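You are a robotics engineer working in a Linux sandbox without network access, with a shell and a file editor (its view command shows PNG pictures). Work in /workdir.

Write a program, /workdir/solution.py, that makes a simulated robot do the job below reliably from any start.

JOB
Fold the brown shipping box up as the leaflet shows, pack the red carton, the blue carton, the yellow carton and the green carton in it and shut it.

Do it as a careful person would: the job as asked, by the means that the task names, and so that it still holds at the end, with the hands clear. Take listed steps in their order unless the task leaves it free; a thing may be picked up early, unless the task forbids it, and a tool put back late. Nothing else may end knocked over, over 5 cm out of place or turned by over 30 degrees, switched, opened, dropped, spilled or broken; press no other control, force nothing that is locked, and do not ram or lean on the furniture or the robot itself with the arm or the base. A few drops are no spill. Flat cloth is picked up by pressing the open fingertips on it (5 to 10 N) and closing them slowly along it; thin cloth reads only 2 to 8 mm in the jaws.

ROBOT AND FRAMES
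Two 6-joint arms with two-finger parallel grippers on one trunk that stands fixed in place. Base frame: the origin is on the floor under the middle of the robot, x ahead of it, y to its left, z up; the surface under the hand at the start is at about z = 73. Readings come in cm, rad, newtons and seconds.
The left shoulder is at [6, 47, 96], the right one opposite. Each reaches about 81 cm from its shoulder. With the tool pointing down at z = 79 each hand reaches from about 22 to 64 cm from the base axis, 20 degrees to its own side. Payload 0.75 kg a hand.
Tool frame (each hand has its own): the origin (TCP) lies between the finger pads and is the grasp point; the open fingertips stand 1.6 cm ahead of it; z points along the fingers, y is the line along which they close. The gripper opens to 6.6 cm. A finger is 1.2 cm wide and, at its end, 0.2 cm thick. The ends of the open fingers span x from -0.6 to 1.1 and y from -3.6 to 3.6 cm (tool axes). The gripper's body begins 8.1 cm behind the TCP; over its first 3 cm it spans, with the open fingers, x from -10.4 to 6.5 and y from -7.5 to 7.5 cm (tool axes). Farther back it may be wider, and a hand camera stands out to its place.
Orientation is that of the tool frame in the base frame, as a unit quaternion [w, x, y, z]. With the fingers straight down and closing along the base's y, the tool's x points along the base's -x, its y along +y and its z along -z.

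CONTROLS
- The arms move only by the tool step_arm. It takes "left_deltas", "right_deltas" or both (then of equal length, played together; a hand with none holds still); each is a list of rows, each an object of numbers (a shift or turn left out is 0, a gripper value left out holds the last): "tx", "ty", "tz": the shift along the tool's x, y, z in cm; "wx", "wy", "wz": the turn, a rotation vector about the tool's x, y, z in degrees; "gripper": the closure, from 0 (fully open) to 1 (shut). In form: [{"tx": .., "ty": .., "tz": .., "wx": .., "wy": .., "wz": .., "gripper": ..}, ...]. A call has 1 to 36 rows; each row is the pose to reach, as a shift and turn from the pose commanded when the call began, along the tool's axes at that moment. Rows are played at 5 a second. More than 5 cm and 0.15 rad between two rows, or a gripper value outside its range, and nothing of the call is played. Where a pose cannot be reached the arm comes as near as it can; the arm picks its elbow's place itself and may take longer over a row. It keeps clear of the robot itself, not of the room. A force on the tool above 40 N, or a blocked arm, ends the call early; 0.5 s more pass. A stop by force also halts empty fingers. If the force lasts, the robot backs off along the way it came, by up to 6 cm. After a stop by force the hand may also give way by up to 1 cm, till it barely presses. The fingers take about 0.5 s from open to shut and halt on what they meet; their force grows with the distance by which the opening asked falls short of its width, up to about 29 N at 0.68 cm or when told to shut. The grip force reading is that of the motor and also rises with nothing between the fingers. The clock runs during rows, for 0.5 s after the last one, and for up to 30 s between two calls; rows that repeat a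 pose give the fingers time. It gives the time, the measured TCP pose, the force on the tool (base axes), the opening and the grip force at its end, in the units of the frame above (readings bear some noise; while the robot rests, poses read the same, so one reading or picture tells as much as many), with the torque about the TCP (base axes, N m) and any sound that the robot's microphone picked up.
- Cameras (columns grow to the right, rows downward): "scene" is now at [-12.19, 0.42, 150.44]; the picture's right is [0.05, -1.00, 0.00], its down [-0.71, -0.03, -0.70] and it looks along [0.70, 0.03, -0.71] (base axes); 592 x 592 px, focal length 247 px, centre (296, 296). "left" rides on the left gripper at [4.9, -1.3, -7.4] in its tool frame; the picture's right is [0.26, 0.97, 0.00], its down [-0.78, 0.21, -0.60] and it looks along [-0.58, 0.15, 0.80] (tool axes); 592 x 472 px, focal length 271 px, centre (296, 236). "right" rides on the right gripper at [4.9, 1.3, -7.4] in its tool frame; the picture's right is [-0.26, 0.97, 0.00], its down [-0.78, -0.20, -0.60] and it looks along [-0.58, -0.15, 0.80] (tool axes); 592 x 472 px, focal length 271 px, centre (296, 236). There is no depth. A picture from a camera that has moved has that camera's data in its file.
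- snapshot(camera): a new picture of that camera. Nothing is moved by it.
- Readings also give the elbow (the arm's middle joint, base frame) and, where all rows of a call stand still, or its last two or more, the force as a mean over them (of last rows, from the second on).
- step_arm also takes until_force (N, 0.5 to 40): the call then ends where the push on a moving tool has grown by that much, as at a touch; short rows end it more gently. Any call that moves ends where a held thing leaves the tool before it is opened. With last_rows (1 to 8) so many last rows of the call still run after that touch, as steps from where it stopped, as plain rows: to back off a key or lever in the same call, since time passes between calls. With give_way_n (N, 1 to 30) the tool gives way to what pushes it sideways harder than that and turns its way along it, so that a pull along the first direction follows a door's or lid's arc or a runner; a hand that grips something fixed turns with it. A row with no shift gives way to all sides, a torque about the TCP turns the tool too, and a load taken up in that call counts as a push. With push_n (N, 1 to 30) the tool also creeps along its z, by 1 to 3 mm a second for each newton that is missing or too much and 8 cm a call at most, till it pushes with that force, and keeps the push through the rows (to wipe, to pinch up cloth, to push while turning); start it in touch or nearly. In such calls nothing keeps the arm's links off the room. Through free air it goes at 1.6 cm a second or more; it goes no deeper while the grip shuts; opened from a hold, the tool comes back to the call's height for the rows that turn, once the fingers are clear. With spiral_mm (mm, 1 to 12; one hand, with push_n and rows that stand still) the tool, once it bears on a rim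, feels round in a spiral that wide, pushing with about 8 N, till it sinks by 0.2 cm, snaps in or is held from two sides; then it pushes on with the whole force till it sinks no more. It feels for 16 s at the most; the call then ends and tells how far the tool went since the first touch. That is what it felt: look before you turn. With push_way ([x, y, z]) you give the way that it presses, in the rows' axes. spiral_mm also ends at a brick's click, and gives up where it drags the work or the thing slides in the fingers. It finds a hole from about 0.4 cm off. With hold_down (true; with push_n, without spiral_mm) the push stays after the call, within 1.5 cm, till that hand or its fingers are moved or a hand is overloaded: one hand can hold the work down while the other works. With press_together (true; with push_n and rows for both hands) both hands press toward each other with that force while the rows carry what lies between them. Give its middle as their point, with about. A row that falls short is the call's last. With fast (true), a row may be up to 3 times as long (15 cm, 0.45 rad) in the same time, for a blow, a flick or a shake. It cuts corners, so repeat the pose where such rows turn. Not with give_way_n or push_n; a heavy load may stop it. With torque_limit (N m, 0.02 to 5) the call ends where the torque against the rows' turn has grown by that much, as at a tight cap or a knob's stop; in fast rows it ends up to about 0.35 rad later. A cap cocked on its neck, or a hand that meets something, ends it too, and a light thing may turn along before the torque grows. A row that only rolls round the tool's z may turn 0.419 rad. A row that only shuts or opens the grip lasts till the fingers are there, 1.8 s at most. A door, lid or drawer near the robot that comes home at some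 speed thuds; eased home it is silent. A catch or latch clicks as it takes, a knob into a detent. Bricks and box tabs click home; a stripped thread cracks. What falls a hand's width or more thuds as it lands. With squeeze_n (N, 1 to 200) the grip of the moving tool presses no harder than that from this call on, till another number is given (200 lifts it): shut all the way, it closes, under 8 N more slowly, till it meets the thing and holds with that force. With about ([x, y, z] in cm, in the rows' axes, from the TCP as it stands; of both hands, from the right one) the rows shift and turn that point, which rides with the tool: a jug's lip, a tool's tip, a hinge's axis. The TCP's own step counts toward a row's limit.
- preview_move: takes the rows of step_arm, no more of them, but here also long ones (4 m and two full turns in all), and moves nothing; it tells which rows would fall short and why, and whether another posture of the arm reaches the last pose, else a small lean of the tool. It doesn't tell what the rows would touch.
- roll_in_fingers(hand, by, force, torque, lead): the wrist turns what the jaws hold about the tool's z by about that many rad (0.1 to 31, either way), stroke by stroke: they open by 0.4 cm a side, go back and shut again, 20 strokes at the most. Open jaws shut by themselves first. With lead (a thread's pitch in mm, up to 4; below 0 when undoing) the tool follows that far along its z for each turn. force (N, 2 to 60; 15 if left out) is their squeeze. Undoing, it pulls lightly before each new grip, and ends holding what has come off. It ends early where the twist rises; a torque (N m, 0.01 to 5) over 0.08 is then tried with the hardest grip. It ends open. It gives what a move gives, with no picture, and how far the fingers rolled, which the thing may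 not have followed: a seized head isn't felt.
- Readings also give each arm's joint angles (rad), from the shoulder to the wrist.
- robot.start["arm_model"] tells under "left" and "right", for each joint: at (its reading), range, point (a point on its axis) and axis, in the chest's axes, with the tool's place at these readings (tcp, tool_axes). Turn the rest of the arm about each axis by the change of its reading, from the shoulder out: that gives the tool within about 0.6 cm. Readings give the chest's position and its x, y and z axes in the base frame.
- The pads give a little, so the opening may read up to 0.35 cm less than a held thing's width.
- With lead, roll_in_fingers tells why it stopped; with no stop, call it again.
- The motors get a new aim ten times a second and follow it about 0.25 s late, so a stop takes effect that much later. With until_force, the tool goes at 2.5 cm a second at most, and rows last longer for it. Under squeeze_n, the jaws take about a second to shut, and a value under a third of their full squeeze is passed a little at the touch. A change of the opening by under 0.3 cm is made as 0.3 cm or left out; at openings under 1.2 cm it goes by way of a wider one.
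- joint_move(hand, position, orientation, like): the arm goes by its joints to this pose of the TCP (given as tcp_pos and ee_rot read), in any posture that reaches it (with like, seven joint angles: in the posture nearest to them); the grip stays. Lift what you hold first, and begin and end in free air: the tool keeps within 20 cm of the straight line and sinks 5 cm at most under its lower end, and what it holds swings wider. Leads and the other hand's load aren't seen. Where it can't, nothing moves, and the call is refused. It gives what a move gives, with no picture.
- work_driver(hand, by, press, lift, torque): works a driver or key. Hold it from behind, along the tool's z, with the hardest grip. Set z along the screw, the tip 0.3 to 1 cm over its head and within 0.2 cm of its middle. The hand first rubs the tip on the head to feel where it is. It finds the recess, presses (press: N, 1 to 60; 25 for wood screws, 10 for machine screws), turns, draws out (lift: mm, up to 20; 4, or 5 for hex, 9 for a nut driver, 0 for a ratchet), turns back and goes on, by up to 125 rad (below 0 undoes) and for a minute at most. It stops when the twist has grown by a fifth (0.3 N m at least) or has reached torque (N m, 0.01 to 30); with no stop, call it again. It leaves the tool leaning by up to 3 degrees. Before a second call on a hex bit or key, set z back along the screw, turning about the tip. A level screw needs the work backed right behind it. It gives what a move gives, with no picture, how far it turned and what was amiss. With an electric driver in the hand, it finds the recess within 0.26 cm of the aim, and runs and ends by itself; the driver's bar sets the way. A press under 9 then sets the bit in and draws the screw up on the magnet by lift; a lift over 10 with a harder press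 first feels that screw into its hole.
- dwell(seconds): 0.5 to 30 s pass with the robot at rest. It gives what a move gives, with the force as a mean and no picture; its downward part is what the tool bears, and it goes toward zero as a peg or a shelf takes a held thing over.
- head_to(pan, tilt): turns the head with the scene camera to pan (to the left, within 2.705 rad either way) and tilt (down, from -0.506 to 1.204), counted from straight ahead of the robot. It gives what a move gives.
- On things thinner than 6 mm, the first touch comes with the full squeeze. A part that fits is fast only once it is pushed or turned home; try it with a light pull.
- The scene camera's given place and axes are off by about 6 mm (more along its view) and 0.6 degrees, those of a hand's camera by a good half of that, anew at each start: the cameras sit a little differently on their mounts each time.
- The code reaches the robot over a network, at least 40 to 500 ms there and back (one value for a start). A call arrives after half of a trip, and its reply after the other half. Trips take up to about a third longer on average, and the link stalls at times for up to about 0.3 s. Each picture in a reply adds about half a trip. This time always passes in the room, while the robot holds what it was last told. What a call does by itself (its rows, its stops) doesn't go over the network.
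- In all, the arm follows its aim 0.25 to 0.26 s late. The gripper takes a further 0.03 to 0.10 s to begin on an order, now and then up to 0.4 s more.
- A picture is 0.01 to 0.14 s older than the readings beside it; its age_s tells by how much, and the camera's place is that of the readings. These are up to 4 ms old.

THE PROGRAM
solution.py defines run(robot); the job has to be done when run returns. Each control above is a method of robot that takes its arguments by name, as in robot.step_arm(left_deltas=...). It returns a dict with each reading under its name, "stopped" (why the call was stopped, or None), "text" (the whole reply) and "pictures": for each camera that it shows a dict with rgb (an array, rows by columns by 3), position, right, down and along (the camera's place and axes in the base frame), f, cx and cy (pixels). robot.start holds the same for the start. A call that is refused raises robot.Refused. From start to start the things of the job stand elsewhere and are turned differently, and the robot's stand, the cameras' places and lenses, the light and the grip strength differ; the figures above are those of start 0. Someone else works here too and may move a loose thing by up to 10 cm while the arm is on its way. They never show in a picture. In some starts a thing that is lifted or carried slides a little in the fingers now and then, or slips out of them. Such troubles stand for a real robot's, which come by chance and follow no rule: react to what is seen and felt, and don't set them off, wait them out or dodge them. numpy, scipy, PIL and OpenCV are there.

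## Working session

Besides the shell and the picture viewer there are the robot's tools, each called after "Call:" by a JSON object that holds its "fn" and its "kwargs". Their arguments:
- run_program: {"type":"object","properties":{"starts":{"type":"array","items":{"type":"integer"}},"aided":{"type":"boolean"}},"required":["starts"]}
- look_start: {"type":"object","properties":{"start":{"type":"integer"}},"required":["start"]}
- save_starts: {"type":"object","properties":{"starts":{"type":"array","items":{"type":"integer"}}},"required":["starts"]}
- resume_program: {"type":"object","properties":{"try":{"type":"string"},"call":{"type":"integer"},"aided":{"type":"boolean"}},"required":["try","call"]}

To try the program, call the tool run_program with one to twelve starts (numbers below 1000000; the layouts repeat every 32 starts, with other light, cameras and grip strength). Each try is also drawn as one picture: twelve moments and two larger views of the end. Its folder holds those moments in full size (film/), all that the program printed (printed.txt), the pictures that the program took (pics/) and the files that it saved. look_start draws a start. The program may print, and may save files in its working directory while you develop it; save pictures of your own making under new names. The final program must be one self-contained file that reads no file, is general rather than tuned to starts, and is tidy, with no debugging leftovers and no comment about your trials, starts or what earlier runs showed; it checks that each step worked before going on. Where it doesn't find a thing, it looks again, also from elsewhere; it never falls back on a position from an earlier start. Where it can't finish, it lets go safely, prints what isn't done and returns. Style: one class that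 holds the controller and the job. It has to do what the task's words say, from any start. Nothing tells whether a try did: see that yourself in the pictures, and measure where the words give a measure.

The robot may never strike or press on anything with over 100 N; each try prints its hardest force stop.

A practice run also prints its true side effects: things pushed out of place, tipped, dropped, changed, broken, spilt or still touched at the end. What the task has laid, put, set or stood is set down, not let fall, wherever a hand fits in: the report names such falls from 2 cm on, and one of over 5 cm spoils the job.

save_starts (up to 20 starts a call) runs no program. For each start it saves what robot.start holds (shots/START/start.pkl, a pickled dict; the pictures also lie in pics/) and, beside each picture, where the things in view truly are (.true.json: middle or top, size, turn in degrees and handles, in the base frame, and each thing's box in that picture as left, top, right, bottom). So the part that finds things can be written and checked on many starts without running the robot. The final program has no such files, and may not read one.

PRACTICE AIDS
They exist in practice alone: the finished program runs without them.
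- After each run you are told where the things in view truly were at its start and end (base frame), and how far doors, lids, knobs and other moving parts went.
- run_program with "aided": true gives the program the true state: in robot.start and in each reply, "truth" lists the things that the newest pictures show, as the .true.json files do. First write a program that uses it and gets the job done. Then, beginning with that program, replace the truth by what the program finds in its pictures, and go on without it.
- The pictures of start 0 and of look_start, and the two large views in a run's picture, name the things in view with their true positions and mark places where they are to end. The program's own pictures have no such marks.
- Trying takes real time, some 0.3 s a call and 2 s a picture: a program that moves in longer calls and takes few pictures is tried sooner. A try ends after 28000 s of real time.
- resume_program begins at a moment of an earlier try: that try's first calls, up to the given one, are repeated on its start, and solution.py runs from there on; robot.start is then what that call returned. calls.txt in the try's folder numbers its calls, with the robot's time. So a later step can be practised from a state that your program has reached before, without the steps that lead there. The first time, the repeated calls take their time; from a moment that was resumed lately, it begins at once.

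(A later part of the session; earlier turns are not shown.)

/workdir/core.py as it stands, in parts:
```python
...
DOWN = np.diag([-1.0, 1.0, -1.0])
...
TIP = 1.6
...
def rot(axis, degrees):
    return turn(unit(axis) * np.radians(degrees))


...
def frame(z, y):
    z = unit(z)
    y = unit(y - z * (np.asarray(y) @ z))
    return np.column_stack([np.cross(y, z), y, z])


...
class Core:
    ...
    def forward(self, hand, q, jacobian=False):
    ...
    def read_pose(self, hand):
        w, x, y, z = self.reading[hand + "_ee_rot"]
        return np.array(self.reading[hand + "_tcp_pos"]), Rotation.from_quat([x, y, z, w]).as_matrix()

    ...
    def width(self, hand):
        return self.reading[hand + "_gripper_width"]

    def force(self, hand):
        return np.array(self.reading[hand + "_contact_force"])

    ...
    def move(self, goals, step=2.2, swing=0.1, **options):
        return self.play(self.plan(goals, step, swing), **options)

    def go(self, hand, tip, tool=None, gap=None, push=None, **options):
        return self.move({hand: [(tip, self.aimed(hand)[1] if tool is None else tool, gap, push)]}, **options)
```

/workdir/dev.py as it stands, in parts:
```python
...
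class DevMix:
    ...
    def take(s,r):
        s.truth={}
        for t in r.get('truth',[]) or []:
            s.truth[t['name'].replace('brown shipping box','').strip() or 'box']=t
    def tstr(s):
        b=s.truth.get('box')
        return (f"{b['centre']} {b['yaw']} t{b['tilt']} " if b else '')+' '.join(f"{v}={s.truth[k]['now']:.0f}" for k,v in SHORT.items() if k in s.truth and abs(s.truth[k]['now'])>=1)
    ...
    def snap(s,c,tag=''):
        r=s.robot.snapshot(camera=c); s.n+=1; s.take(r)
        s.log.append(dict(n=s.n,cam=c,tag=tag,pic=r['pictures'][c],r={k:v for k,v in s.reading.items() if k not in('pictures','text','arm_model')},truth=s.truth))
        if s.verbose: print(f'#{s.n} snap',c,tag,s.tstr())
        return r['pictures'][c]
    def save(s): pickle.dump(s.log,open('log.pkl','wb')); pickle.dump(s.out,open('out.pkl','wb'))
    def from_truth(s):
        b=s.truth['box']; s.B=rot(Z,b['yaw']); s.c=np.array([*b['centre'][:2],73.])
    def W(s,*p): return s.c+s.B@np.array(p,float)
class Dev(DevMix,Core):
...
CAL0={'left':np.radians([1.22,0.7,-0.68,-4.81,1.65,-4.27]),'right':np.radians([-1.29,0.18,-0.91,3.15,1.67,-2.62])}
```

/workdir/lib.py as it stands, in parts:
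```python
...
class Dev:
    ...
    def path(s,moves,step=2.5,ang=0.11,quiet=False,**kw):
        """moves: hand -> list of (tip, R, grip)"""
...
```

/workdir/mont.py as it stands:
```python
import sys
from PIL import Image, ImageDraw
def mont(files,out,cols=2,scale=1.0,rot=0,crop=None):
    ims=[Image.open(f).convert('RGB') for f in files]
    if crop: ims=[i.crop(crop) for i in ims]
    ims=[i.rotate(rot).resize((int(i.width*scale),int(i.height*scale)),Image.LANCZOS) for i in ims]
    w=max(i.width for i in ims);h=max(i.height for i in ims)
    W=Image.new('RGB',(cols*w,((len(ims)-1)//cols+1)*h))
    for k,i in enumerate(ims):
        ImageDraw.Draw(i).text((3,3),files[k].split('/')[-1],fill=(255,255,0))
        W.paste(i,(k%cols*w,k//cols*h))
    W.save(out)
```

```bash
cd /workdir; cut -c1-250 runs/016_start0/printed.txt
```

```text
0 yx 75 left hand would fall short: row 9, 10, 11, 12, 13, 14, 15, 16 (row 9: the arm would meet the robot's body; short by 1.0 cm and 0.0 rad; no clear posture reaches the last pose from here)
0 yx 90 every row is in reach
0 yy 75 left hand would fall short: row 10, 11, 12, 13, 14, 15, 16 (row 10: the arm would meet the robot's body; short by 1.3 cm and 0.0 rad; no clear posture reaches the last pose from here)
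0 yy 90 every row is in reach
0 out30 75 left hand would fall short: row 2, 3, 4, 5, 6, 7, 8, 9, 10, 11, 12, 13, 14, 15, 16 (row 2: joint 6 at its end (1 is at the shoulder); short by 1.7 cm and 0.0 rad; no clear posture reaches the last pose from here)
0 out30 90 left hand would fall short: row 7, 8, 9, 10, 11, 12, 13, 14, 15, 16 (row 7: joint 6 at its end (1 is at the shoulder); short by 2.1 cm and 0.017 rad; another posture of the arm reaches the last pose)
0 horiz 90 every row is in reach
10 yx 75 left hand would fall short: row 9, 10, 11, 12, 13, 14, 15, 16 (row 9: the arm would meet the robot's body; short by 1.0 cm and 0.0 rad; no clear posture reaches the last pose from here)
10 yx 90 every row is in reach
10 yy 75 left hand would fall short: row 10, 11, 12, 13, 14, 15, 16 (row 10: the arm would meet the robot's body; short by 1.5 cm and 0.0 rad; no clear posture reaches the last pose from here)
10 yy 90 every row is in reach
10 out30 75 left hand would fall short: row 1, 2, 3, 4, 5, 6, 7, 8, 9, 10, 11, 12, 13, 14, 15, 16 (row 1: joint 6 at its end (1 is at the shoulder); short by 1.5 cm and 0.105 rad; no clear posture reaches the last pose from here)
10 out30 90 left hand would fall short: row 5, 6, 7, 8, 9, 10, 11, 12, 13, 14, 15, 16 (row 5: joint 6 at its end (1 is at the shoulder); short by 0.7 cm and 0.0 rad; another posture of the arm reaches the last pose)
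10 horiz 90 every row is in reach
25 yx 75 left hand would fall short: row 9, 10, 11, 12, 13, 14, 15, 16 (row 9: the arm would meet the robot's body; short by 1.0 cm and 0.0 rad; no clear posture reaches the last pose from here)
25 yx 90 every row is in reach
25 yy 75 left hand would fall short: row 10, 11, 12, 13, 14, 15, 16 (row 10: the arm would meet the robot's body; short by 1.7 cm and 0.0 rad; no clear posture reaches the last pose from here)
25 yy 90 every row is in reach
25 out30 75 left hand would fall short: row 1, 2, 3, 4, 5, 6, 7, 8, 9, 10, 11, 12, 13, 14, 15, 16 (row 1: joint 6 at its end (1 is at the shoulder); short by 2.9 cm and 0.192 rad; no clear posture reaches the last pose from here)
25 out30 90 left hand would fall short: row 7, 8, 9, 10, 11, 12, 13, 14, 15, 16 (row 7: joint 6 at its end (1 is at the shoulder); short by 1.8 cm and 0.0 rad; another posture of the arm reaches the last pose)
25 horiz 90 every row is in reach
  !! 4 stopped in row 6 (left hand): the force on the tool passed its limit at 40 N (the readings []
#4 L[11.63 -5.11  0.22] e[ 0.46 -0.11 -1.49] F[-1.  1.  7.] w5.1/9 | [43.5, 2.8, 73.2] 160.0 t0 sR=3
#5 L[11.48 -5.04  2.28] e[-0.47 -0.04 -0.05] F[ 3. -3. 10.] w6.5/0 | [43.7, 2.7, 73.1] 160.0 t0 sR=1
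#6 L[11.89 -5.16  7.17] e[-0.07 -0.16 -0.17] F[-5.  2. -2.] w6.6/0 | [43.5, 2.9, 73.2] 160.0 t0 sR=1
#7 snap scene  [43.5, 2.9, 73.2] 160.0 t0 sR=1
Traceback (most recent call last):
  File "solution.py", line 46, in run
    d.move({'right':[(W(0,6,5),Rr,4)],'left':[(W(16,-5,6),plough(0)[1],0)]})
    ~~~~~~^^^^^^^^^^^^^^^^^^^^^^^^^^^^^^^^^^^^^^^^^^^^^^^^^^^^^^^^^^^^^^^^^^
  File "/workdir/core.py", line 177, in move
    return self.play(self.plan(goals, step, swing), **options)
                     ~~~~~~~~~^^^^^^^^^^^^^^^^^^^^
  File "/workdir/core.py", line 138, in plan
    raise Failure(f"the {h} hand cannot reach {np.round(p0 + u * (p1 - p0), 1)} {q[h]}")
core.Failure: the left hand cannot reach [30.3 13.  79.1] [ 1.11  0.35  2.13 -0.82  0.44  2.94]
```

```bash
cd /workdir; cat > solution.py <<'E'
import sys; sys.path.insert(0,'/workdir')
from dev import *
def run(robot):
    d=Dev(robot); d.offset=CAL0; d.from_truth(); W=d.W
    try:
        h='left'
        def pose(ph,gap,P,up=0,sq=0,out=0):
            a=np.radians(ph); u=d.B@U; y=u*np.cos(a)+Z*np.sin(a); z=u*np.sin(a)-Z*np.cos(a)
            zo=.3+gap*np.sin(a); th=np.arcsin(max(0,zo-.1)/L)
            return (W(*H)+u*(L*np.cos(th)+out)+Z*(zo+up)-y*gap/2,frame(z,y*sg),gap-sq,-P*Z)
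        def attempt(P,sq,gs,tilt,swing=.11,out=.3):
            d.verbose=False; d.from_truth(); print('---',P,sq,gs,tilt)
            g=gs[0]+out+.1
            d.move({h:[pose(tilt,g,0,3,out=out)]})
            d.move({h:[pose(tilt,g,0,.4,out=out)]},step=1)
            d.move({h:[pose(tilt,g,0,0,out=out),pose(tilt,g,P/2,out=out)]},step=.2)
            d.move({h:[pose(tilt,gs[0],P,sq=sq/2)]},step=.2)
            d.verbose=True
            d.move({h:[pose(0,gs[1],P,sq=sq),pose(6,gs[2],P,sq=sq),pose(12,gs[2],P,sq=sq)]},swing=swing)
            o=[]
            for i in range(7):
                r=robot.dwell(seconds=.5); d.take(r); o.append(f"{r['time']:.1f}:{d.truth['right side']['now']:.1f}/{r['left_finger_force']:.0f}")
            print('   ',*o)
            d.verbose=False
            d.move({h:[pose(12,6.6,0,1,out=.8),pose(0,6.6,0,3,out=.8)]})
            d.snap('left'); print('    after',d.tstr())
        U=X; H=(9.65,-3,0); L=4.78; sg=-1
        attempt(10,.3,(5.9,5.6,5.5),-1.5)
        attempt(14,.3,(5.9,5.6,5.5),-1.5)
        attempt(14,.6,(5.9,5.6,5.5),-1.5)
        attempt(18,.6,(5.9,5.6,5.5),-1.5)
        attempt(14,.6,(5.9,5.6,5.5),-3.5)
        attempt(14,.6,(5.9,5.6,5.5),0)
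        sg=1
        attempt(14,.6,(5.9,5.6,5.5),-1.5)
    finally: d.save()
E
```

```text
(no output)
```

Call:
{"fn": "run_program", "kwargs": {"starts": [0], "aided": true}}

```text
start 0: the program ran to its end; ended at 143 s after 98 calls; force stops 0; side effects: none; picture: runs/017_start0/film.png
truly, at the start (base frame, cm): brown shipping box middle [43.1, 3.1, 73.1], turned 161.0 degrees; red carton middle [51.0, 33.5, 74.2], turned -124.0 degrees; brown shipping box inside top [43.1, 3.0, 73.3], turned 161.0 degrees; blue carton middle [40.9, 43.4, 74.2], turned 110.0 degrees; yellow carton middle [37.6, -35.3, 73.9], turned 110.0 degrees; green carton middle [61.9, -40.6, 74.1], turned -74.0 degrees; brown shipping box lid middle [36.3, -16.4, 73.1], turned to 0.0 degrees (shut 90.0, open 0.0); brown shipping box back wall middle [39.6, -6.9, 73.1], turned to -0.0 degrees (shut 90.0, open 0.0); brown shipping box left lid wing middle [46.6, -20.3, 73.1], turned to 0.0 degrees (shut 90.0, open 0.0); brown shipping box right front ear middle [35.3, 17.2, 73.1], turned to -0.0 degrees (shut 90.0, open 0.0); brown shipping box lid flap middle [33.1, -25.4, 73.1], turned to 0.0 degrees (shut 90.0, open 0.0); brown shipping box left back ear middle [51.0, -10.8, 73.1], turned to 0.0 degrees (shut 90.0, open 0.0); brown shipping box right lid wing middle [25.8, -13.0, 73.1], turned to 0.0 degrees (shut 90.0, open 0.0); brown shipping box wall top middle [47.5, 15.7, 73.1], turned to -0.0 degrees (shut 90.0, open 0.0); brown shipping box front wall middle [46.6, 13.1, 73.1], turned to -0.0 degrees (shut 90.0, open 0.0); brown shipping box inner wall middle [48.4, 18.2, 73.1], turned to -0.0 degrees (shut 90.0, open 0.0)
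truly, at the end (base frame, cm): brown shipping box middle [48.1, 0.6, 73.1], turned 158.0 degrees; red carton middle [51.0, 33.5, 74.2], turned -124.0 degrees; brown shipping box inside top [48.1, 0.4, 73.3], turned 158.0 degrees; blue carton middle [40.9, 43.4, 74.2], turned 110.0 degrees; yellow carton middle [37.6, -35.3, 73.9], turned 110.0 degrees; green carton middle [61.9, -40.6, 74.1], turned -74.0 degrees; brown shipping box right side middle [37.0, 5.2, 73.3], turned to 3.3 degrees (shut 90.0, open 0.0); brown shipping box right front ear middle [41.1, 15.1, 73.3], turned to 0.5 degrees (shut 90.0, open 0.0); brown shipping box right back ear middle [33.0, -4.6, 73.3], turned to 0.5 degrees (shut 90.0, open 0.0); brown shipping box front wall middle [52.1, 10.4, 73.2], turned to 0.3 degrees (shut 90.0, open 0.0); brown shipping box wall top middle [53.2, 12.9, 73.2], turned to -0.1 degrees (shut 90.0, open 0.0); brown shipping box inner wall middle [54.2, 15.4, 73.2], turned to -0.0 degrees (shut 90.0, open 0.0); brown shipping box back wall middle [44.1, -9.2, 73.1], turned to 0.0 degrees (shut 90.0, open 0.0); brown shipping box lid middle [40.3, -18.5, 73.1], turned to -0.0 degrees (shut 90.0, open 0.0); brown shipping box right lid wing middle [29.9, -14.6, 73.2], turned to 0.1 degrees (shut 90.0, open 0.0); brown shipping box left side middle [59.3, -4.0, 73.2], turned to 0.0 degrees (shut 90.0, open 0.0)
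truly, parts that move: brown shipping box lid turns from 90 (shut) to 0 (open) degrees: 0 at the start, -0.1 to 0.1 on the way, -0 at the end; brown shipping box back wall turns from 90 (shut) to 0 (open) degrees: -0 at the start, -0.1 to 0.1 on the way, 0 at the end; brown shipping box left lid wing turns from 90 (shut) to 0 (open) degrees: 0 at the start, 0 to 0 on the way, 0 at the end; brown shipping box right front ear turns from 90 (shut) to 0 (open) degrees: -0 at the start, -0 to 0.6 on the way, 0.5 at the end; brown shipping box lid flap turns from 90 (shut) to 0 (open) degrees: 0 at the start, 0 to 0 on the way, 0 at the end; brown shipping box left back ear turns from 90 (shut) to 0 (open) degrees: 0 at the start, 0 to 0 on the way, 0 at the end; brown shipping box right lid wing turns from 90 (shut) to 0 (open) degrees: 0 at the start, 0 to 0.1 on the way, 0.1 at the end; brown shipping box wall top turns from 90 (shut) to 0 (open) degrees: -0 at the start, -0.1 to -0 on the way, -0.1 at the end
--- 10 0.3 (5.9, 5.6, 5.5) -1.5
#5 L[11.51 -2.96  0.77] e[-0.04  0.04 -0.1 ] F[ 6. -3.  9.] w5.2/0 | [43.4, 3.0, 73.1] 160.0 t0 
    11.6:0.0/0 12.8:0.0/0 14.2:0.0/0 15.6:0.0/0 16.9:0.0/0 18.2:0.0/0 19.6:0.0/0
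    after [43.7, 2.8, 73.1] 160.0 t0 
--- 14 0.3 (5.9, 5.6, 5.5) -1.5
#12 L[11.57 -3.02  0.77] e[ 0.02 -0.02 -0.1 ] F[ 6. -3. 14.] w5.1/0 | [44.0, 2.6, 73.1] 160.0 t0 
    30.4:0.0/0 31.7:0.0/0 33.0:0.0/0 34.2:0.0/0 35.6:0.0/0 36.9:0.0/0 38.2:0.0/0
    after [44.3, 2.5, 73.1] 160.0 t0 
--- 14 0.6 (5.9, 5.6, 5.5) -1.5
#19 L[11.58 -3.07  0.68] e[ 0.03 -0.07 -0.19] F[ 4. -2. 12.] w4.9/0 | [44.6, 2.4, 73.1] 160.0 t0 
    49.3:0.0/0 50.5:0.0/0 51.8:0.0/0 53.2:0.0/0 54.5:0.0/0 55.8:0.0/0 57.1:0.0/0
    after [45.1, 2.1, 73.1] 160.0 t0 
--- 18 0.6 (5.9, 5.6, 5.5) -1.5
#26 L[11.68 -3.07  0.65] e[ 0.13 -0.07 -0.22] F[ 7. -2. 18.] w4.9/0 | [45.4, 2.0, 73.1] 159.0 t0 
    68.8:0.0/0 70.1:0.0/0 71.4:0.0/0 72.7:0.0/0 74.0:0.0/0 75.5:0.0/0 76.8:0.0/0
    after [45.8, 1.8, 73.1] 159.0 t0 
--- 14 0.6 (5.9, 5.6, 5.5) -3.5
#33 L[11.7  -2.94  0.73] e[ 0.16  0.06 -0.14] F[ 7. -1. 13.] w4.9/0 | [46.2, 1.6, 73.1] 159.0 t0 
    87.6:0.0/0 88.9:0.0/0 90.3:0.0/0 91.6:0.0/0 93.1:0.0/0 94.4:0.0/0 95.8:0.0/0
    after [46.6, 1.5, 73.2] 159.0 t0 
--- 14 0.6 (5.9, 5.6, 5.5) 0
#40 L[11.69 -3.2   0.73] e[ 0.15 -0.2  -0.14] F[ 8. -4. 14.] w4.8/0 | [46.9, 1.4, 73.1] 159.0 t0 
    106.7:0.0/0 108.0:0.0/0 109.3:0.0/0 110.6:0.0/0 111.9:0.0/0 113.2:0.0/0 114.5:0.0/0
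    after [47.4, 1.0, 73.1] 158.0 t0 
--- 14 0.6 (5.9, 5.6, 5.5) -1.5
#47 L[11.56 -3.17  0.75] e[ 0.02 -0.17 -0.12] F[ 8. -4. 14.] w5.2/8 | [47.8, 0.7, 73.1] 158.0 t0 sR=16
    132.3:16.1/8 133.6:16.1/7 134.9:16.1/8 136.3:16.1/7 137.6:16.1/8 138.9:16.1/8 140.2:16.1/8
    after [48.1, 0.6, 73.1] 158.0 t0 sR=3
```

```bash
cd /workdir; cut -c1-200 runs/017_start0/printed.txt | head -14
```

```text
--- 10 0.3 (5.9, 5.6, 5.5) -1.5
#5 L[11.51 -2.96  0.77] e[-0.04  0.04 -0.1 ] F[ 6. -3.  9.] w5.2/0 | [43.4, 3.0, 73.1] 160.0 t0 
    11.6:0.0/0 12.8:0.0/0 14.2:0.0/0 15.6:0.0/0 16.9:0.0/0 18.2:0.0/0 19.6:0.0/0
    after [43.7, 2.8, 73.1] 160.0 t0 
--- 14 0.3 (5.9, 5.6, 5.5) -1.5
#12 L[11.57 -3.02  0.77] e[ 0.02 -0.02 -0.1 ] F[ 6. -3. 14.] w5.1/0 | [44.0, 2.6, 73.1] 160.0 t0 
    30.4:0.0/0 31.7:0.0/0 33.0:0.0/0 34.2:0.0/0 35.6:0.0/0 36.9:0.0/0 38.2:0.0/0
    after [44.3, 2.5, 73.1] 160.0 t0 
--- 14 0.6 (5.9, 5.6, 5.5) -1.5
#19 L[11.58 -3.07  0.68] e[ 0.03 -0.07 -0.19] F[ 4. -2. 12.] w4.9/0 | [44.6, 2.4, 73.1] 160.0 t0 
    49.3:0.0/0 50.5:0.0/0 51.8:0.0/0 53.2:0.0/0 54.5:0.0/0 55.8:0.0/0 57.1:0.0/0
    after [45.1, 2.1, 73.1] 160.0 t0 
--- 18 0.6 (5.9, 5.6, 5.5) -1.5
#26 L[11.68 -3.07  0.65] e[ 0.13 -0.07 -0.22] F[ 7. -2. 18.] w4.9/0 | [45.4, 2.0, 73.1] 159.0 t0 
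```

```bash
cd /workdir
cat >> dev.py <<'E'
MOUNT={'left':(np.array([4.86,-1.28,-7.41]),np.array([[.26,.97,0],[-.78,.21,-.6],[-.58,.15,.8]]).T),'right':(np.array([4.86,1.29,-7.33]),np.array([[-.26,.97,0],[-.78,-.2,-.6],[-.58,-.15,.8]]).T)}
def look_pose(h,cam,target,down=-Z):
    t,M=MOUNT[h]; u,_,v=np.linalg.svd(M); M=u@v
    C=frame(np.asarray(target,float)-cam,down); R=C@M.T
    return np.asarray(cam)-R@t+TIP*R[:,2],R
E
cat > solution.py <<'E'
import sys; sys.path.insert(0,'/workdir')
from dev import *
def run(robot):
    d=Dev(robot); d.offset=CAL0; d.from_truth(); W=d.W
    try:
        T=np.array([38,-10,90.])
        p,R=look_pose('left',T+[0,24,5],T+[0,0,5])
        d.go('left',p,R,6.6)
        for yaw,g in ((0,0),(-90,0),(-90,6.6),(0,6.6),(90,3)):
            d.go('right',T,rot(Z,yaw)@DOWN,g); d.snap('left')
    finally: d.save()
E
```

```text
(no output)
```

Call:
{"fn": "run_program", "kwargs": {"starts": [0], "aided": true}}

```text
start 0: the program ran to its end; ended at 24 s after 11 calls; force stops 0; side effects: none; picture: runs/018_start0/film.png
truly, at the start (base frame, cm): brown shipping box middle [43.1, 3.1, 73.1], turned 161.0 degrees; red carton middle [51.0, 33.5, 74.2], turned -124.0 degrees; brown shipping box inside top [43.1, 3.0, 73.3], turned 161.0 degrees; blue carton middle [40.9, 43.4, 74.2], turned 110.0 degrees; yellow carton middle [37.6, -35.3, 73.9], turned 110.0 degrees; green carton middle [61.9, -40.6, 74.1], turned -74.0 degrees; brown shipping box lid middle [36.3, -16.4, 73.1], turned to 0.0 degrees (shut 90.0, open 0.0); brown shipping box back wall middle [39.6, -6.9, 73.1], turned to -0.0 degrees (shut 90.0, open 0.0); brown shipping box left lid wing middle [46.6, -20.3, 73.1], turned to 0.0 degrees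 (shut 90.0, open 0.0); brown shipping box right front ear middle [35.3, 17.2, 73.1], turned to -0.0 degrees (shut 90.0, open 0.0); brown shipping box lid flap middle [33.1, -25.4, 73.1], turned to 0.0 degrees (shut 90.0, open 0.0); brown shipping box left back ear middle [51.0, -10.8, 73.1], turned to 0.0 degrees (shut 90.0, open 0.0); brown shipping box right lid wing middle [25.8, -13.0, 73.1], turned to 0.0 degrees (shut 90.0, open 0.0); brown shipping box wall top middle [47.5, 15.7, 73.1], turned to -0.0 degrees (shut 90.0, open 0.0); brown shipping box front wall middle [46.6, 13.1, 73.1], turned to -0.0 degrees (shut 90.0, open 0.0); brown shipping box inner wall middle [48.4, 18.2, 73.1], turned to -0.0 degrees (shut 90.0, open 0.0)
truly, at the end (base frame, cm): brown shipping box middle [43.1, 3.1, 73.1], turned 161.0 degrees; red carton middle [51.0, 33.5, 74.2], turned -124.0 degrees; brown shipping box inside top [43.1, 3.0, 73.3], turned 161.0 degrees; blue carton middle [40.9, 43.4, 74.2], turned 110.0 degrees; yellow carton middle [37.6, -35.3, 73.9], turned 110.0 degrees; green carton middle [61.9, -40.6, 74.1], turned -74.0 degrees; brown shipping box back wall middle [39.6, -6.9, 73.1], turned to -0.0 degrees (shut 90.0, open 0.0); brown shipping box lid middle [36.3, -16.4, 73.1], turned to 0.0 degrees (shut 90.0, open 0.0); brown shipping box right back ear middle [28.3, -2.8, 73.1], turned to 0.0 degrees (shut 90.0, open 0.0); brown shipping box right lid wing middle [25.8, -13.0, 73.1], turned to 0.0 degrees (shut 90.0, open 0.0); brown shipping box left back ear middle [51.0, -10.8, 73.1], turned to 0.0 degrees (shut 90.0, open 0.0); brown shipping box left lid wing middle [46.6, -20.3, 73.1], turned to 0.0 degrees (shut 90.0, open 0.0); brown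 shipping box right side middle [31.7, 7.1, 73.1], turned to 0.0 degrees (shut 90.0, open 0.0); brown shipping box lid flap middle [33.1, -25.4, 73.1], turned to 0.0 degrees (shut 90.0, open 0.0); brown shipping box front wall middle [46.6, 13.1, 73.1], turned to -0.0 degrees (shut 90.0, open 0.0); brown shipping box right front ear middle [35.3, 17.2, 73.1], turned to -0.0 degrees (shut 90.0, open 0.0)
truly, parts that move: brown shipping box lid turns from 90 (shut) to 0 (open) degrees: 0 at the start, 0 to 0 on the way, 0 at the end; brown shipping box back wall turns from 90 (shut) to 0 (open) degrees: -0 at the start, -0 to -0 on the way, -0 at the end; brown shipping box left lid wing turns from 90 (shut) to 0 (open) degrees: 0 at the start, 0 to 0 on the way, 0 at the end; brown shipping box right front ear turns from 90 (shut) to 0 (open) degrees: -0 at the start, -0 to -0 on the way, -0 at the end; brown shipping box lid flap turns from 90 (shut) to 0 (open) degrees: 0 at the start, 0 to 0 on the way, 0 at the end; brown shipping box left back ear turns from 90 (shut) to 0 (open) degrees: 0 at the start, 0 to 0 on the way, 0 at the end; brown shipping box right lid wing turns from 90 (shut) to 0 (open) degrees: 0 at the start, 0 to 0 on the way, 0 at the end; brown shipping box wall top turns from 90 (shut) to 0 (open) degrees: -0 at the start, -0 to -0 on the way, -0 at the end
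#1 L[ 4.94  0.98 23.46] e[-0.11 -0.05  0.1 ] F[ 4. -2.  3.] w6.6/0 | [43.1, 3.1, 73.1] 161.0 t0 
#2 R[ 0.62 14.09 17.18] e[0.06 0.04 0.18] F[ 2.  7. -1.] w0.0/21 | [43.1, 3.1, 73.1] 161.0 t0 
#3 snap left  [43.1, 3.1, 73.1] 161.0 t0 
#4 R[ 0.53 13.83 17.12] e[-0.02 -0.21  0.12] F[ 2.  5. -0.] w0.0/21 | [43.1, 3.1, 73.1] 161.0 t0 
#5 snap left  [43.1, 3.1, 73.1] 161.0 t0 
#6 R[ 0.51 13.84 17.12] e[-0.04 -0.21  0.12] F[ 1. -1.  2.] w6.6/0 | [43.1, 3.1, 73.1] 161.0 t0 
#7 snap left  [43.1, 3.1, 73.1] 161.0 t0 
#8 R[ 0.51 13.83 17.18] e[-0.05 -0.21  0.18] F[ 2.  6. -0.] w6.6/0 | [43.1, 3.1, 73.1] 161.0 t0 
#9 snap left  [43.1, 3.1, 73.1] 161.0 t0 
#10 R[ 0.49 13.83 17.08] e[-0.07 -0.22  0.08] F[ 2.  3. -0.] w2.9/0 | [43.1, 3.1, 73.1] 161.0 t0 
#11 snap left  [43.1, 3.1, 73.1] 161.0 t0
```

```bash
cd /workdir; cat > t7.py <<'E'
from dev import *
import cv2
class R: start=pickle.load(open('shots/0/start.pkl','rb'))
c=Core(R); c.offset=CAL0
L=pickle.load(open('runs/018_start0/log.pkl','rb')); ims=[]
for e in L[:4]:
    c.reading=e['r']; pic=e['pic']
    p,Rl=c.pose('left'); q,Rr=c.pose('right')
    p0,r0=c.read_pose('left'); Rc=np.column_stack([pic['right'],pic['down'],pic['along']])
    C=p-TIP*Rl[:,2]+Rl@r0.T@(pic['position']-p0); Rc=Rl@r0.T@Rc
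    k=22; u,v=np.meshgrid(np.arange(-12,12,1/k),np.arange(20,-2,-1/k))
    P=q-X*u[...,None]+Z*v[...,None]
    Q=(P-C)@Rc; mx=(Q[...,0]/Q[...,2]*pic['f']+pic['cx']-.5).astype('f'); my=(Q[...,1]/Q[...,2]*pic['f']+pic['cy']-.5).astype('f')
    im=cv2.remap(pic['rgb'],mx,my,cv2.INTER_CUBIC); im=(255*(im/255)**.55).astype('uint8')
    for a in range(-12,12,2):
        for b in range(0,20,2): cv2.circle(im,((a+12)*k,(20-b)*k),1 if a or b else 3,(255,0,0) if a else (0,255,0),-1)
    ims.append(im)
cv2.imwrite('pics/a.png',np.vstack([np.hstack(ims[:2]),np.hstack(ims[2:])])[...,::-1])
E
python t7.py
```

```text
(no output)
```

View /workdir/pics/a.png

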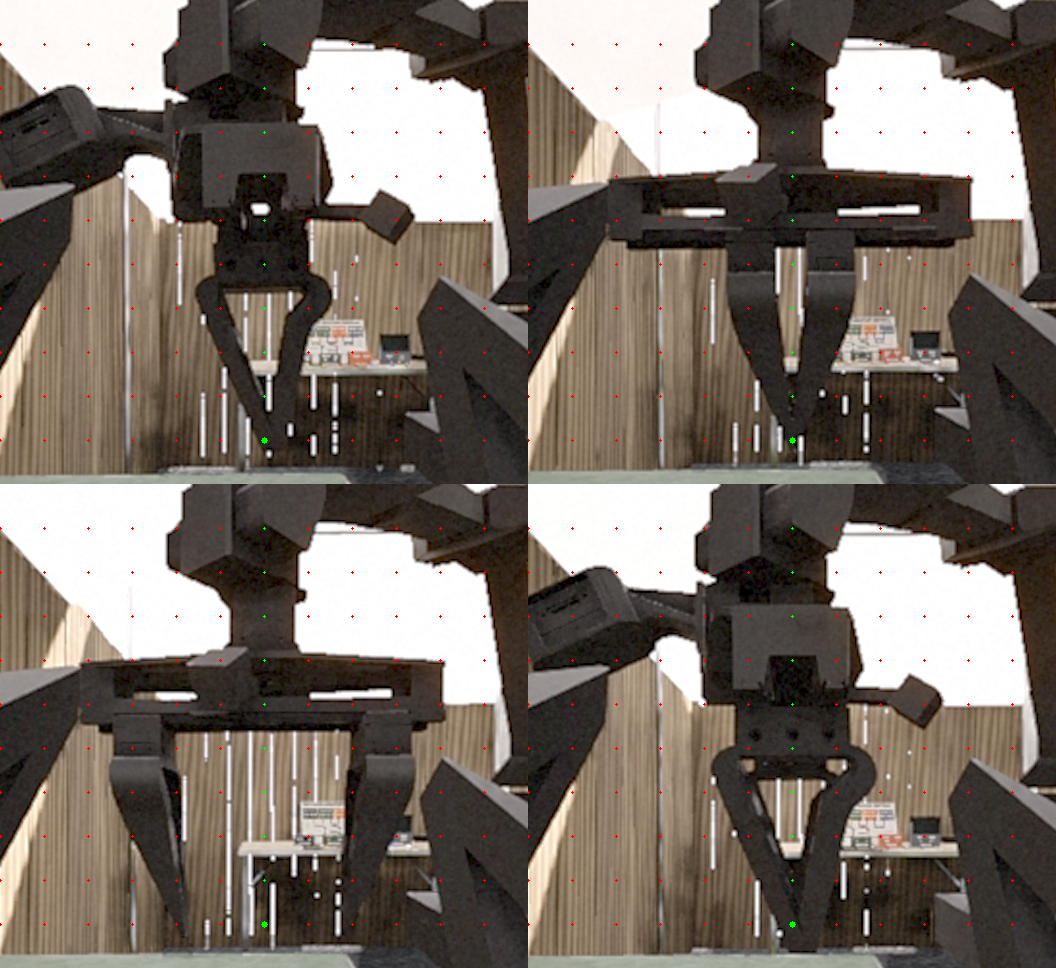

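```bash
cd /workdir
cat > solution.py <<'E'
import sys; sys.path.insert(0,'/workdir')
from dev import *
def run(robot):
    d=Dev(robot); d.offset=CAL0; d.from_truth(); W=d.W; B=d.B
    try:
        def at(th,r,beta=8,along=0,tang=0,down=0,dz=0):
            a=np.radians(th); b=np.radians(beta); u=B@X
            e=u*np.cos(a)+Z*np.sin(a); n=Z*np.cos(a)-u*np.sin(a)
            y=u*np.cos(b)-Z*np.sin(b); z=-u*np.sin(b)-Z*np.cos(b)
            return (W(9.65,-4,.15+dz)+r*e-.15*n-3.3*y,frame(z,-y),6.6,-along*e+tang*n-down*Z)
        Rr=frame(B@[0,-.8,-1],-B@X)
        d.move({'right':[(W(3,6,5),Rr,4)],'left':[at(0,5.6,dz=4)]})
        d.move({'right':[(W(3,6,.6),Rr,4),(W(3,6,.6),Rr,4,-20*Z)],'left':[at(0,5.6,dz=.1),at(0,5.6,down=4)]},step=1)
        d.move({'left':[at(0,4.78,down=4),at(0,4.75,down=3,along=12)]},step=.3)
        d.move({'left':[at(a,4.7,along=12,tang=min(4,a/5)) for a in (3,10,20)]},step=.4)
        d.move({'left':[at(a,4.7,along=10,tang=4) for a in (30,40,50)]},step=.4)
        d.move({'left':[at(50,6.5),at(20,6.5),at(3,6)]},step=1)
        d.snap('scene')
        last=10
        for top in (60,75,90,105,120,135,150):
            be=lambda a: np.clip(45-a,8,25)
            d.move({'left':[at(a,3.9,be(a)) for a in np.linspace(last,top,8)]},step=.6)
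            last=max(15,top-65)
            d.move({'left':[at(a,3.9,be(a)) for a in np.linspace(top,last,8)]},step=1)
        for i in range(3):
            r=robot.dwell(seconds=20); d.take(r); print(d.tstr())
        d.snap('scene')
    finally: d.save()
E
```

```text
(no output)
```

Call:
{"fn": "run_program", "kwargs": {"starts": [0], "aided": true}}

```text
start 0: the program ran to its end; ended at 124 s after 25 calls; force stops 0; side effects: spares parcel is still touched; picture: runs/019_start0/film.png
truly, at the start (base frame, cm): brown shipping box middle [43.1, 3.1, 73.1], turned 161.0 degrees; red carton middle [51.0, 33.5, 74.2], turned -124.0 degrees; brown shipping box inside top [43.1, 3.0, 73.3], turned 161.0 degrees; blue carton middle [40.9, 43.4, 74.2], turned 110.0 degrees; yellow carton middle [37.6, -35.3, 73.9], turned 110.0 degrees; green carton middle [61.9, -40.6, 74.1], turned -74.0 degrees; brown shipping box lid middle [36.3, -16.4, 73.1], turned to 0.0 degrees (shut 90.0, open 0.0); brown shipping box back wall middle [39.6, -6.9, 73.1], turned to -0.0 degrees (shut 90.0, open 0.0); brown shipping box left lid wing middle [46.6, -20.3, 73.1], turned to 0.0 degrees (shut 90.0, open 0.0); brown shipping box right front ear middle [35.3, 17.2, 73.1], turned to -0.0 degrees (shut 90.0, open 0.0); brown shipping box lid flap middle [33.1, -25.4, 73.1], turned to 0.0 degrees (shut 90.0, open 0.0); brown shipping box left back ear middle [51.0, -10.8, 73.1], turned to 0.0 degrees (shut 90.0, open 0.0); brown shipping box right lid wing middle [25.8, -13.0, 73.1], turned to 0.0 degrees (shut 90.0, open 0.0); brown shipping box wall top middle [47.5, 15.7, 73.1], turned to -0.0 degrees (shut 90.0, open 0.0); brown shipping box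 front wall middle [46.6, 13.1, 73.1], turned to -0.0 degrees (shut 90.0, open 0.0); brown shipping box inner wall middle [48.4, 18.2, 73.1], turned to -0.0 degrees (shut 90.0, open 0.0)
truly, at the end (base frame, cm): brown shipping box middle [44.0, 2.6, 73.1], turned 158.0 degrees; red carton middle [51.0, 33.5, 74.2], turned -124.0 degrees; brown shipping box inside top [43.9, 2.5, 73.3], turned 158.0 degrees; blue carton middle [40.9, 43.4, 74.2], turned 110.0 degrees; yellow carton middle [37.6, -35.3, 73.9], turned 110.0 degrees; green carton middle [61.9, -40.6, 74.1], turned -74.0 degrees; brown shipping box back wall middle [40.0, -7.2, 73.2], turned to 0.2 degrees (shut 90.0, open 0.0); brown shipping box right side middle [32.8, 7.1, 73.2], turned to 0.1 degrees (shut 90.0, open 0.0); brown shipping box right back ear middle [28.9, -2.6, 73.2], turned to 0.2 degrees (shut 90.0, open 0.0); brown shipping box right front ear middle [36.8, 17.1, 73.2], turned to 0.0 degrees (shut 90.0, open 0.0); brown shipping box front wall middle [47.9, 12.5, 73.2], turned to 0.0 degrees (shut 90.0, open 0.0); brown shipping box lid middle [36.3, -16.5, 73.2], turned to -0.2 degrees (shut 90.0, open 0.0); brown shipping box wall top middle [48.9, 15.0, 73.2], turned to 0.0 degrees (shut 90.0, open 0.0); brown shipping box right lid wing middle [25.9, -12.7, 73.2], turned to -0.0 degrees (shut 90.0, open 0.0); brown shipping box left back ear middle [51.2, -11.6, 73.2], turned to 0.2 degrees (shut 90.0, open 0.0); brown shipping box inner wall middle [49.9, 17.5, 73.2], turned to -0.0 degrees (shut 90.0, open 0.0)
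truly, parts that move: brown shipping box lid turns from 90 (shut) to 0 (open) degrees: 0 at the start, -0.2 to 0 on the way, -0.2 at the end; brown shipping box back wall turns from 90 (shut) to 0 (open) degrees: -0 at the start, -0 to 0.2 on the way, 0.2 at the end; brown shipping box left lid wing turns from 90 (shut) to 0 (open) degrees: 0 at the start, 0 to 0 on the way, 0 at the end; brown shipping box right front ear turns from 90 (shut) to 0 (open) degrees: -0 at the start, -0 to -0 on the way, 0 at the end; brown shipping box lid flap turns from 90 (shut) to 0 (open) degrees: 0 at the start, 0 to 0 on the way, 0 at the end; brown shipping box left back ear turns from 90 (shut) to 0 (open) degrees: 0 at the start, 0 to 0.2 on the way, 0.2 at the end; brown shipping box right lid wing turns from 90 (shut) to 0 (open) degrees: 0 at the start, 0 to 0 on the way, -0 at the end; brown shipping box wall top turns from 90 (shut) to 0 (open) degrees: -0 at the start, -0 to -0 on the way, 0 at the end
#1 R[3.08 6.21 5.04] e[0.08 0.21 0.04] F[-1. -0.  2.] w4.0/0 L[12.12 -4.18  4.42] e[ 0.14 -0.18 -0.04] F[ 0. -1.  2.] w6.6/0 | [43.1, 3.1, 73.1] 161.0 t0 
#2 R[3.12 6.24 0.3 ] e[ 0.12  0.24 -0.3 ] F[ 1.  3. 21.] w4.0/0 L[11.98 -4.1   0.46] e[-0.  -0.1 -0. ] F[1. 0. 8.] w6.6/0 | [43.2, 3.1, 73.1] 161.0 t0 
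#3 L[10.46 -4.34  0.53] e[-0.67 -0.34  0.08] F[11. -4.  2.] w6.6/0 | [43.8, 2.7, 73.1] 159.0 t0 
#4 L[ 9.12 -4.05  3.03] e[-1.73 -0.05  0.95] F[-0. -0. -3.] w6.6/0 | [44.0, 2.6, 73.1] 158.0 t0 
#5 L[ 8.49 -4.3   4.48] e[-1.03 -0.3   0.37] F[ 0. -1. -2.] w6.6/0 | [44.0, 2.6, 73.1] 158.0 t0 
#6 L[12.03 -4.01  1.09] e[-0.35 -0.01  0.32] F[ 3. -3.  2.] w6.6/0 | [44.0, 2.6, 73.1] 158.0 t0 
#7 snap scene  [44.0, 2.6, 73.1] 158.0 t0 
#8 L[ 8.32 -3.99  4.05] e[-0.15  0.02  0.14] F[ 4. -3.  1.] w6.6/0 | [44.0, 2.6, 73.1] 158.0 t0 
#9 L[10.43 -4.29  2.28] e[-0.03 -0.29 -0.13] F[-1.  1.  1.] w6.6/0 | [44.0, 2.6, 73.1] 158.0 t0 
#10 L[ 7.39 -3.91  4.55] e[-0.15  0.09  0.21] F[ 5. -3.  1.] w6.6/0 | [44.0, 2.6, 73.1] 158.0 t0 
#11 L[10.32 -4.05  2.58] e[-0.14 -0.05  0.17] F[-3.  3. -4.] w6.6/0 | [44.0, 2.6, 73.1] 158.0 t0 
#12 L[ 6.46 -4.04  4.57] e[-0.08 -0.03  0.06] F[ 6. -3.  2.] w6.6/0 | [44.0, 2.6, 73.1] 158.0 t0 
#13 L[10.05 -4.1   2.88] e[-0.1  -0.1   0.09] F[-5.  3. -3.] w6.6/0 | [44.0, 2.6, 73.1] 158.0 t0 
#14 L[ 5.48 -4.03  4.56] e[-0.04 -0.03  0.14] F[ 6. -3.  1.] w6.6/0 | [44.0, 2.6, 73.1] 158.0 t0 
#15 L[ 9.4  -4.13  2.92] e[-0.07 -0.13 -0.08] F[-5.  3. -1.] w6.6/0 | [44.0, 2.6, 73.1] 158.0 t0 
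#16 L[ 4.52 -4.06  4.22] e[-0.04 -0.06  0.16] F[ 5. -3.  2.] w6.6/0 | [44.0, 2.6, 73.1] 158.0 t0 
#17 L[ 8.84 -4.08  3.59] e[ 0.1  -0.08 -0.13] F[-6.  3. -2.] w6.6/0 | [44.0, 2.6, 73.1] 158.0 t0 
#18 L[ 3.57 -3.95  3.6 ] e[-0.17  0.05  0.13] F[ 6. -3.  0.] w6.6/0 | [44.0, 2.6, 73.1] 158.0 t0 
#19 L[ 7.76 -4.13  4.14] e[-0.09 -0.13 -0.08] F[-4.  3. -4.] w6.6/0 | [44.0, 2.6, 73.1] 158.0 t0 
#20 L[ 3.08 -4.11  2.91] e[-0.   -0.11  0.22] F[ 6. -2.  2.] w6.6/0 | [44.0, 2.6, 73.1] 158.0 t0 
#21 L[ 6.86 -4.09  4.41] e[-0.01 -0.09 -0.07] F[-6.  3. -2.] w6.6/0 | [44.0, 2.6, 73.1] 158.0 t0 
[44.0, 2.6, 73.1] 158.0 t0 
[44.0, 2.6, 73.1] 158.0 t0 
[44.0, 2.6, 73.1] 158.0 t0 
#22 snap scene  [44.0, 2.6, 73.1] 158.0 t0
```

```bash
cd /workdir; cat > solution.py <<'E'
import sys; sys.path.insert(0,'/workdir')
from dev import *
def run(robot):
    d=Dev(robot); d.offset=CAL0; d.from_truth(); W=d.W; d.verbose=False
    try:
        h='left'
        def inner(ph,gap,P,up=0,x=-1.):
            a=np.radians(ph); u=d.B@U; y=u*np.cos(a)+Z*np.sin(a); z=u*np.sin(a)-Z*np.cos(a)
            zi=.3+max(0,-.3-gap*np.sin(a))
            return (W(*H)+u*x+Z*(zi+up)+y*gap/2,frame(z,y*sg),gap,-P*Z)
        def tips():
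            p,R=d.pose(h); w=d.width(h); return [d.B.T@(p+k*sg*R[:,1]*w/2-d.c) for k in (-1,1)]
        U=X; H=(9.65,-3,0)
        for sg in (1,-1):
            d.from_truth()
            d.move({h:[inner(3,6.6,0,3)]}); d.move({h:[inner(3,6.6,0,0)]},step=.7)
            for P,ph in ((8,3),(14,3),(14,0),(14,-2),(14,-4),(14,-6),(14,-9),(8,-9)):
                d.move({h:[inner(ph,6.6,P)]}); print(sg,P,ph,*tips(),d.force(h),d.reading[h+'_ft_torque'],d.tstr())
                if ph==-2: d.snap(h)
            d.move({h:[inner(3,6.6,0,3)]}); d.snap(h)
    finally: d.save()
E
```

```text
(no output)
```

Call:
{"fn": "run_program", "kwargs": {"starts": [0], "aided": true}}

```text
start 0: the program ran to its end; ended at 37 s after 26 calls; force stops 0; side effects: none; picture: runs/020_start0/film.png
truly, at the start (base frame, cm): brown shipping box middle [43.1, 3.1, 73.1], turned 161.0 degrees; red carton middle [51.0, 33.5, 74.2], turned -124.0 degrees; brown shipping box inside top [43.1, 3.0, 73.3], turned 161.0 degrees; blue carton middle [40.9, 43.4, 74.2], turned 110.0 degrees; yellow carton middle [37.6, -35.3, 73.9], turned 110.0 degrees; green carton middle [61.9, -40.6, 74.1], turned -74.0 degrees; brown shipping box lid middle [36.3, -16.4, 73.1], turned to 0.0 degrees (shut 90.0, open 0.0); brown shipping box back wall middle [39.6, -6.9, 73.1], turned to -0.0 degrees (shut 90.0, open 0.0); brown shipping box left lid wing middle [46.6, -20.3, 73.1], turned to 0.0 degrees (shut 90.0, open 0.0); brown shipping box right front ear middle [35.3, 17.2, 73.1], turned to -0.0 degrees (shut 90.0, open 0.0); brown shipping box lid flap middle [33.1, -25.4, 73.1], turned to 0.0 degrees (shut 90.0, open 0.0); brown shipping box left back ear middle [51.0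, -10.8, 73.1], turned to 0.0 degrees (shut 90.0, open 0.0); brown shipping box right lid wing middle [25.8, -13.0, 73.1], turned to 0.0 degrees (shut 90.0, open 0.0); brown shipping box wall top middle [47.5, 15.7, 73.1], turned to -0.0 degrees (shut 90.0, open 0.0); brown shipping box front wall middle [46.6, 13.1, 73.1], turned to -0.0 degrees (shut 90.0, open 0.0); brown shipping box inner wall middle [48.4, 18.2, 73.1], turned to -0.0 degrees (shut 90.0, open 0.0)
truly, at the end (base frame, cm): brown shipping box middle [43.0, 3.3, 73.1], turned 161.0 degrees; red carton middle [51.0, 33.5, 74.2], turned -124.0 degrees; brown shipping box inside top [42.9, 3.1, 73.3], turned 161.0 degrees; blue carton middle [40.9, 43.4, 74.2], turned 110.0 degrees; yellow carton middle [37.6, -35.3, 73.9], turned 110.0 degrees; green carton middle [61.9, -40.6, 74.1], turned -74.0 degrees; brown shipping box right side middle [31.6, 7.3, 73.2], turned to 0.0 degrees (shut 90.0, open 0.0); brown shipping box right front ear middle [35.2, 17.4, 73.2], turned to 0.0 degrees (shut 90.0, open 0.0); brown shipping box right back ear middle [28.2, -2.6, 73.2], turned to 0.0 degrees (shut 90.0, open 0.0); brown shipping box front wall middle [46.5, 13.3, 73.2], turned to 0.0 degrees (shut 90.0, open 0.0); brown shipping box wall top middle [47.4, 15.9, 73.2], turned to -0.0 degrees (shut 90.0, open 0.0); brown shipping box back wall middle [39.5, -6.7, 73.2], turned to 0.0 degrees (shut 90.0, open 0.0); brown shipping box inner wall middle [48.3, 18.4, 73.2], turned to -0.0 degrees (shut 90.0, open 0.0); brown shipping box lid middle [36.2, -16.2, 73.2], turned to -0.0 degrees (shut 90.0, open 0.0); brown shipping box right lid wing middle [25.7, -12.8, 73.2], turned to 0.0 degrees (shut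 90.0, open 0.0); brown shipping box left side middle [54.4, -0.7, 73.1], turned to -0.0 degrees (shut 90.0, open 0.0)
truly, parts that move: brown shipping box lid turns from 90 (shut) to 0 (open) degrees: 0 at the start, 0 to 0 on the way, -0 at the end; brown shipping box back wall turns from 90 (shut) to 0 (open) degrees: -0 at the start, -0 to -0 on the way, 0 at the end; brown shipping box left lid wing turns from 90 (shut) to 0 (open) degrees: 0 at the start, 0 to 0 on the way, 0 at the end; brown shipping box right front ear turns from 90 (shut) to 0 (open) degrees: -0 at the start, -0 to -0 on the way, 0 at the end; brown shipping box lid flap turns from 90 (shut) to 0 (open) degrees: 0 at the start, 0 to 0 on the way, 0 at the end; brown shipping box left back ear turns from 90 (shut) to 0 (open) degrees: 0 at the start, 0 to 0 on the way, 0 at the end; brown shipping box right lid wing turns from 90 (shut) to 0 (open) degrees: 0 at the start, 0 to 0 on the way, 0 at the end; brown shipping box wall top turns from 90 (shut) to 0 (open) degrees: -0 at the start, -0 to -0 on the way, -0 at the end
1 8 3 [ 8.55 -2.95  0.27] [15.11 -2.94  0.57] [-2.   2.6  9.4] [-0.18, -0.28, 0.05] [43.1, 3.1, 73.1] 161.0 t0 
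1 14 3 [ 8.57 -2.98  0.18] [15.16 -2.97  0.48] [-1.6  2.  13.9] [-0.25, -0.55, -0.04] [43.1, 3.1, 73.1] 161.0 t0 
1 14 0 [ 8.69 -3.01  0.21] [15.28 -3.05  0.2 ] [ 5.  -6.5  3.5] [-0.05, -0.14, -0.02] [43.0, 3.2, 73.1] 161.0 t0 
1 14 -2 [ 8.7  -3.1   0.19] [15.29 -3.13 -0.05] [ 4.5 -6.1  3.9] [-0.06, -0.16, -0.08] [43.0, 3.2, 73.1] 161.0 t0 
1 14 -4 [ 8.68 -3.17  0.48] [15.22 -3.12  0.02] [ 4.9 -6.4  5.4] [0.09, 0.29, 0.1] [43.0, 3.3, 73.1] 161.0 t0 
1 14 -6 [ 8.76 -3.11  0.66] [15.29 -3.08  0.  ] [ 4.4 -6.1  5.8] [0.1, 0.34, 0.1] [43.0, 3.3, 73.1] 161.0 t0 
1 14 -9 [ 8.79 -3.18  0.99] [15.27 -3.13 -0.01] [ 2.5 -5.2  7.2] [0.06, 0.36, 0.09] [43.0, 3.3, 73.1] 161.0 t0 
1 8 -9 [ 8.76 -3.19  1.05] [15.27 -3.15  0.02] [ 1.1 -3.7  0.2] [-0.16, -0.01, 0.08] [43.0, 3.3, 73.1] 161.0 t0 
-1 8 3 [ 8.71 -3.23  0.2 ] [15.29 -3.22  0.55] [-1.4  2.1  7.4] [-0.16, -0.32, -0.02] [43.0, 3.3, 73.1] 161.0 t0 
-1 14 3 [ 8.67 -3.23  0.2 ] [15.22 -3.23  0.54] [-0.5 -0.5 15. ] [0.0, -0.38, -0.02] [43.0, 3.3, 73.1] 161.0 t0 
-1 14 0 [ 8.64 -3.24  0.23] [15.23 -3.24  0.22] [ 3.4 -4.1  6.6] [-0.01, -0.19, -0.03] [43.0, 3.3, 73.1] 161.0 t0 
-1 14 -2 [ 8.67 -3.18  0.2 ] [15.26 -3.2  -0.04] [ 4.4 -4.3  6. ] [0.01, -0.17, 0.03] [43.0, 3.3, 73.1] 161.0 t0 
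-1 14 -4 [ 8.71 -3.23  0.41] [15.25 -3.22 -0.03] [ 4.9 -5.4  4.2] [0.13, 0.3, 0.07] [43.0, 3.3, 73.1] 161.0 t0 
-1 14 -6 [ 8.74 -3.29  0.6 ] [15.27 -3.25 -0.05] [ 4.6 -6.1  5.1] [0.12, 0.31, 0.02] [43.0, 3.3, 73.1] 161.0 t0 
-1 14 -9 [ 8.72 -3.22  1.04] [15.21 -3.18  0.03] [ 4.4 -5.7  6.5] [0.11, 0.32, 0.05] [43.0, 3.3, 73.1] 161.0 t0 
-1 8 -9 [ 8.74 -3.27  1.04] [15.24 -3.24 -0.01] [ 1.7 -1.2  2.1] [-0.06, 0.14, 0.0] [43.0, 3.3, 73.1] 161.0 t0
```

```bash
cd /workdir; python - <<'E'
from mont import mont
import glob
f=sorted(glob.glob('runs/020_start0/pics/0*_left.png'))[1:]
mont([f[0],f[2]],'pics/a.png',2,1.8,crop=(140,100,460,300))
E
```

```text
(no output)
```

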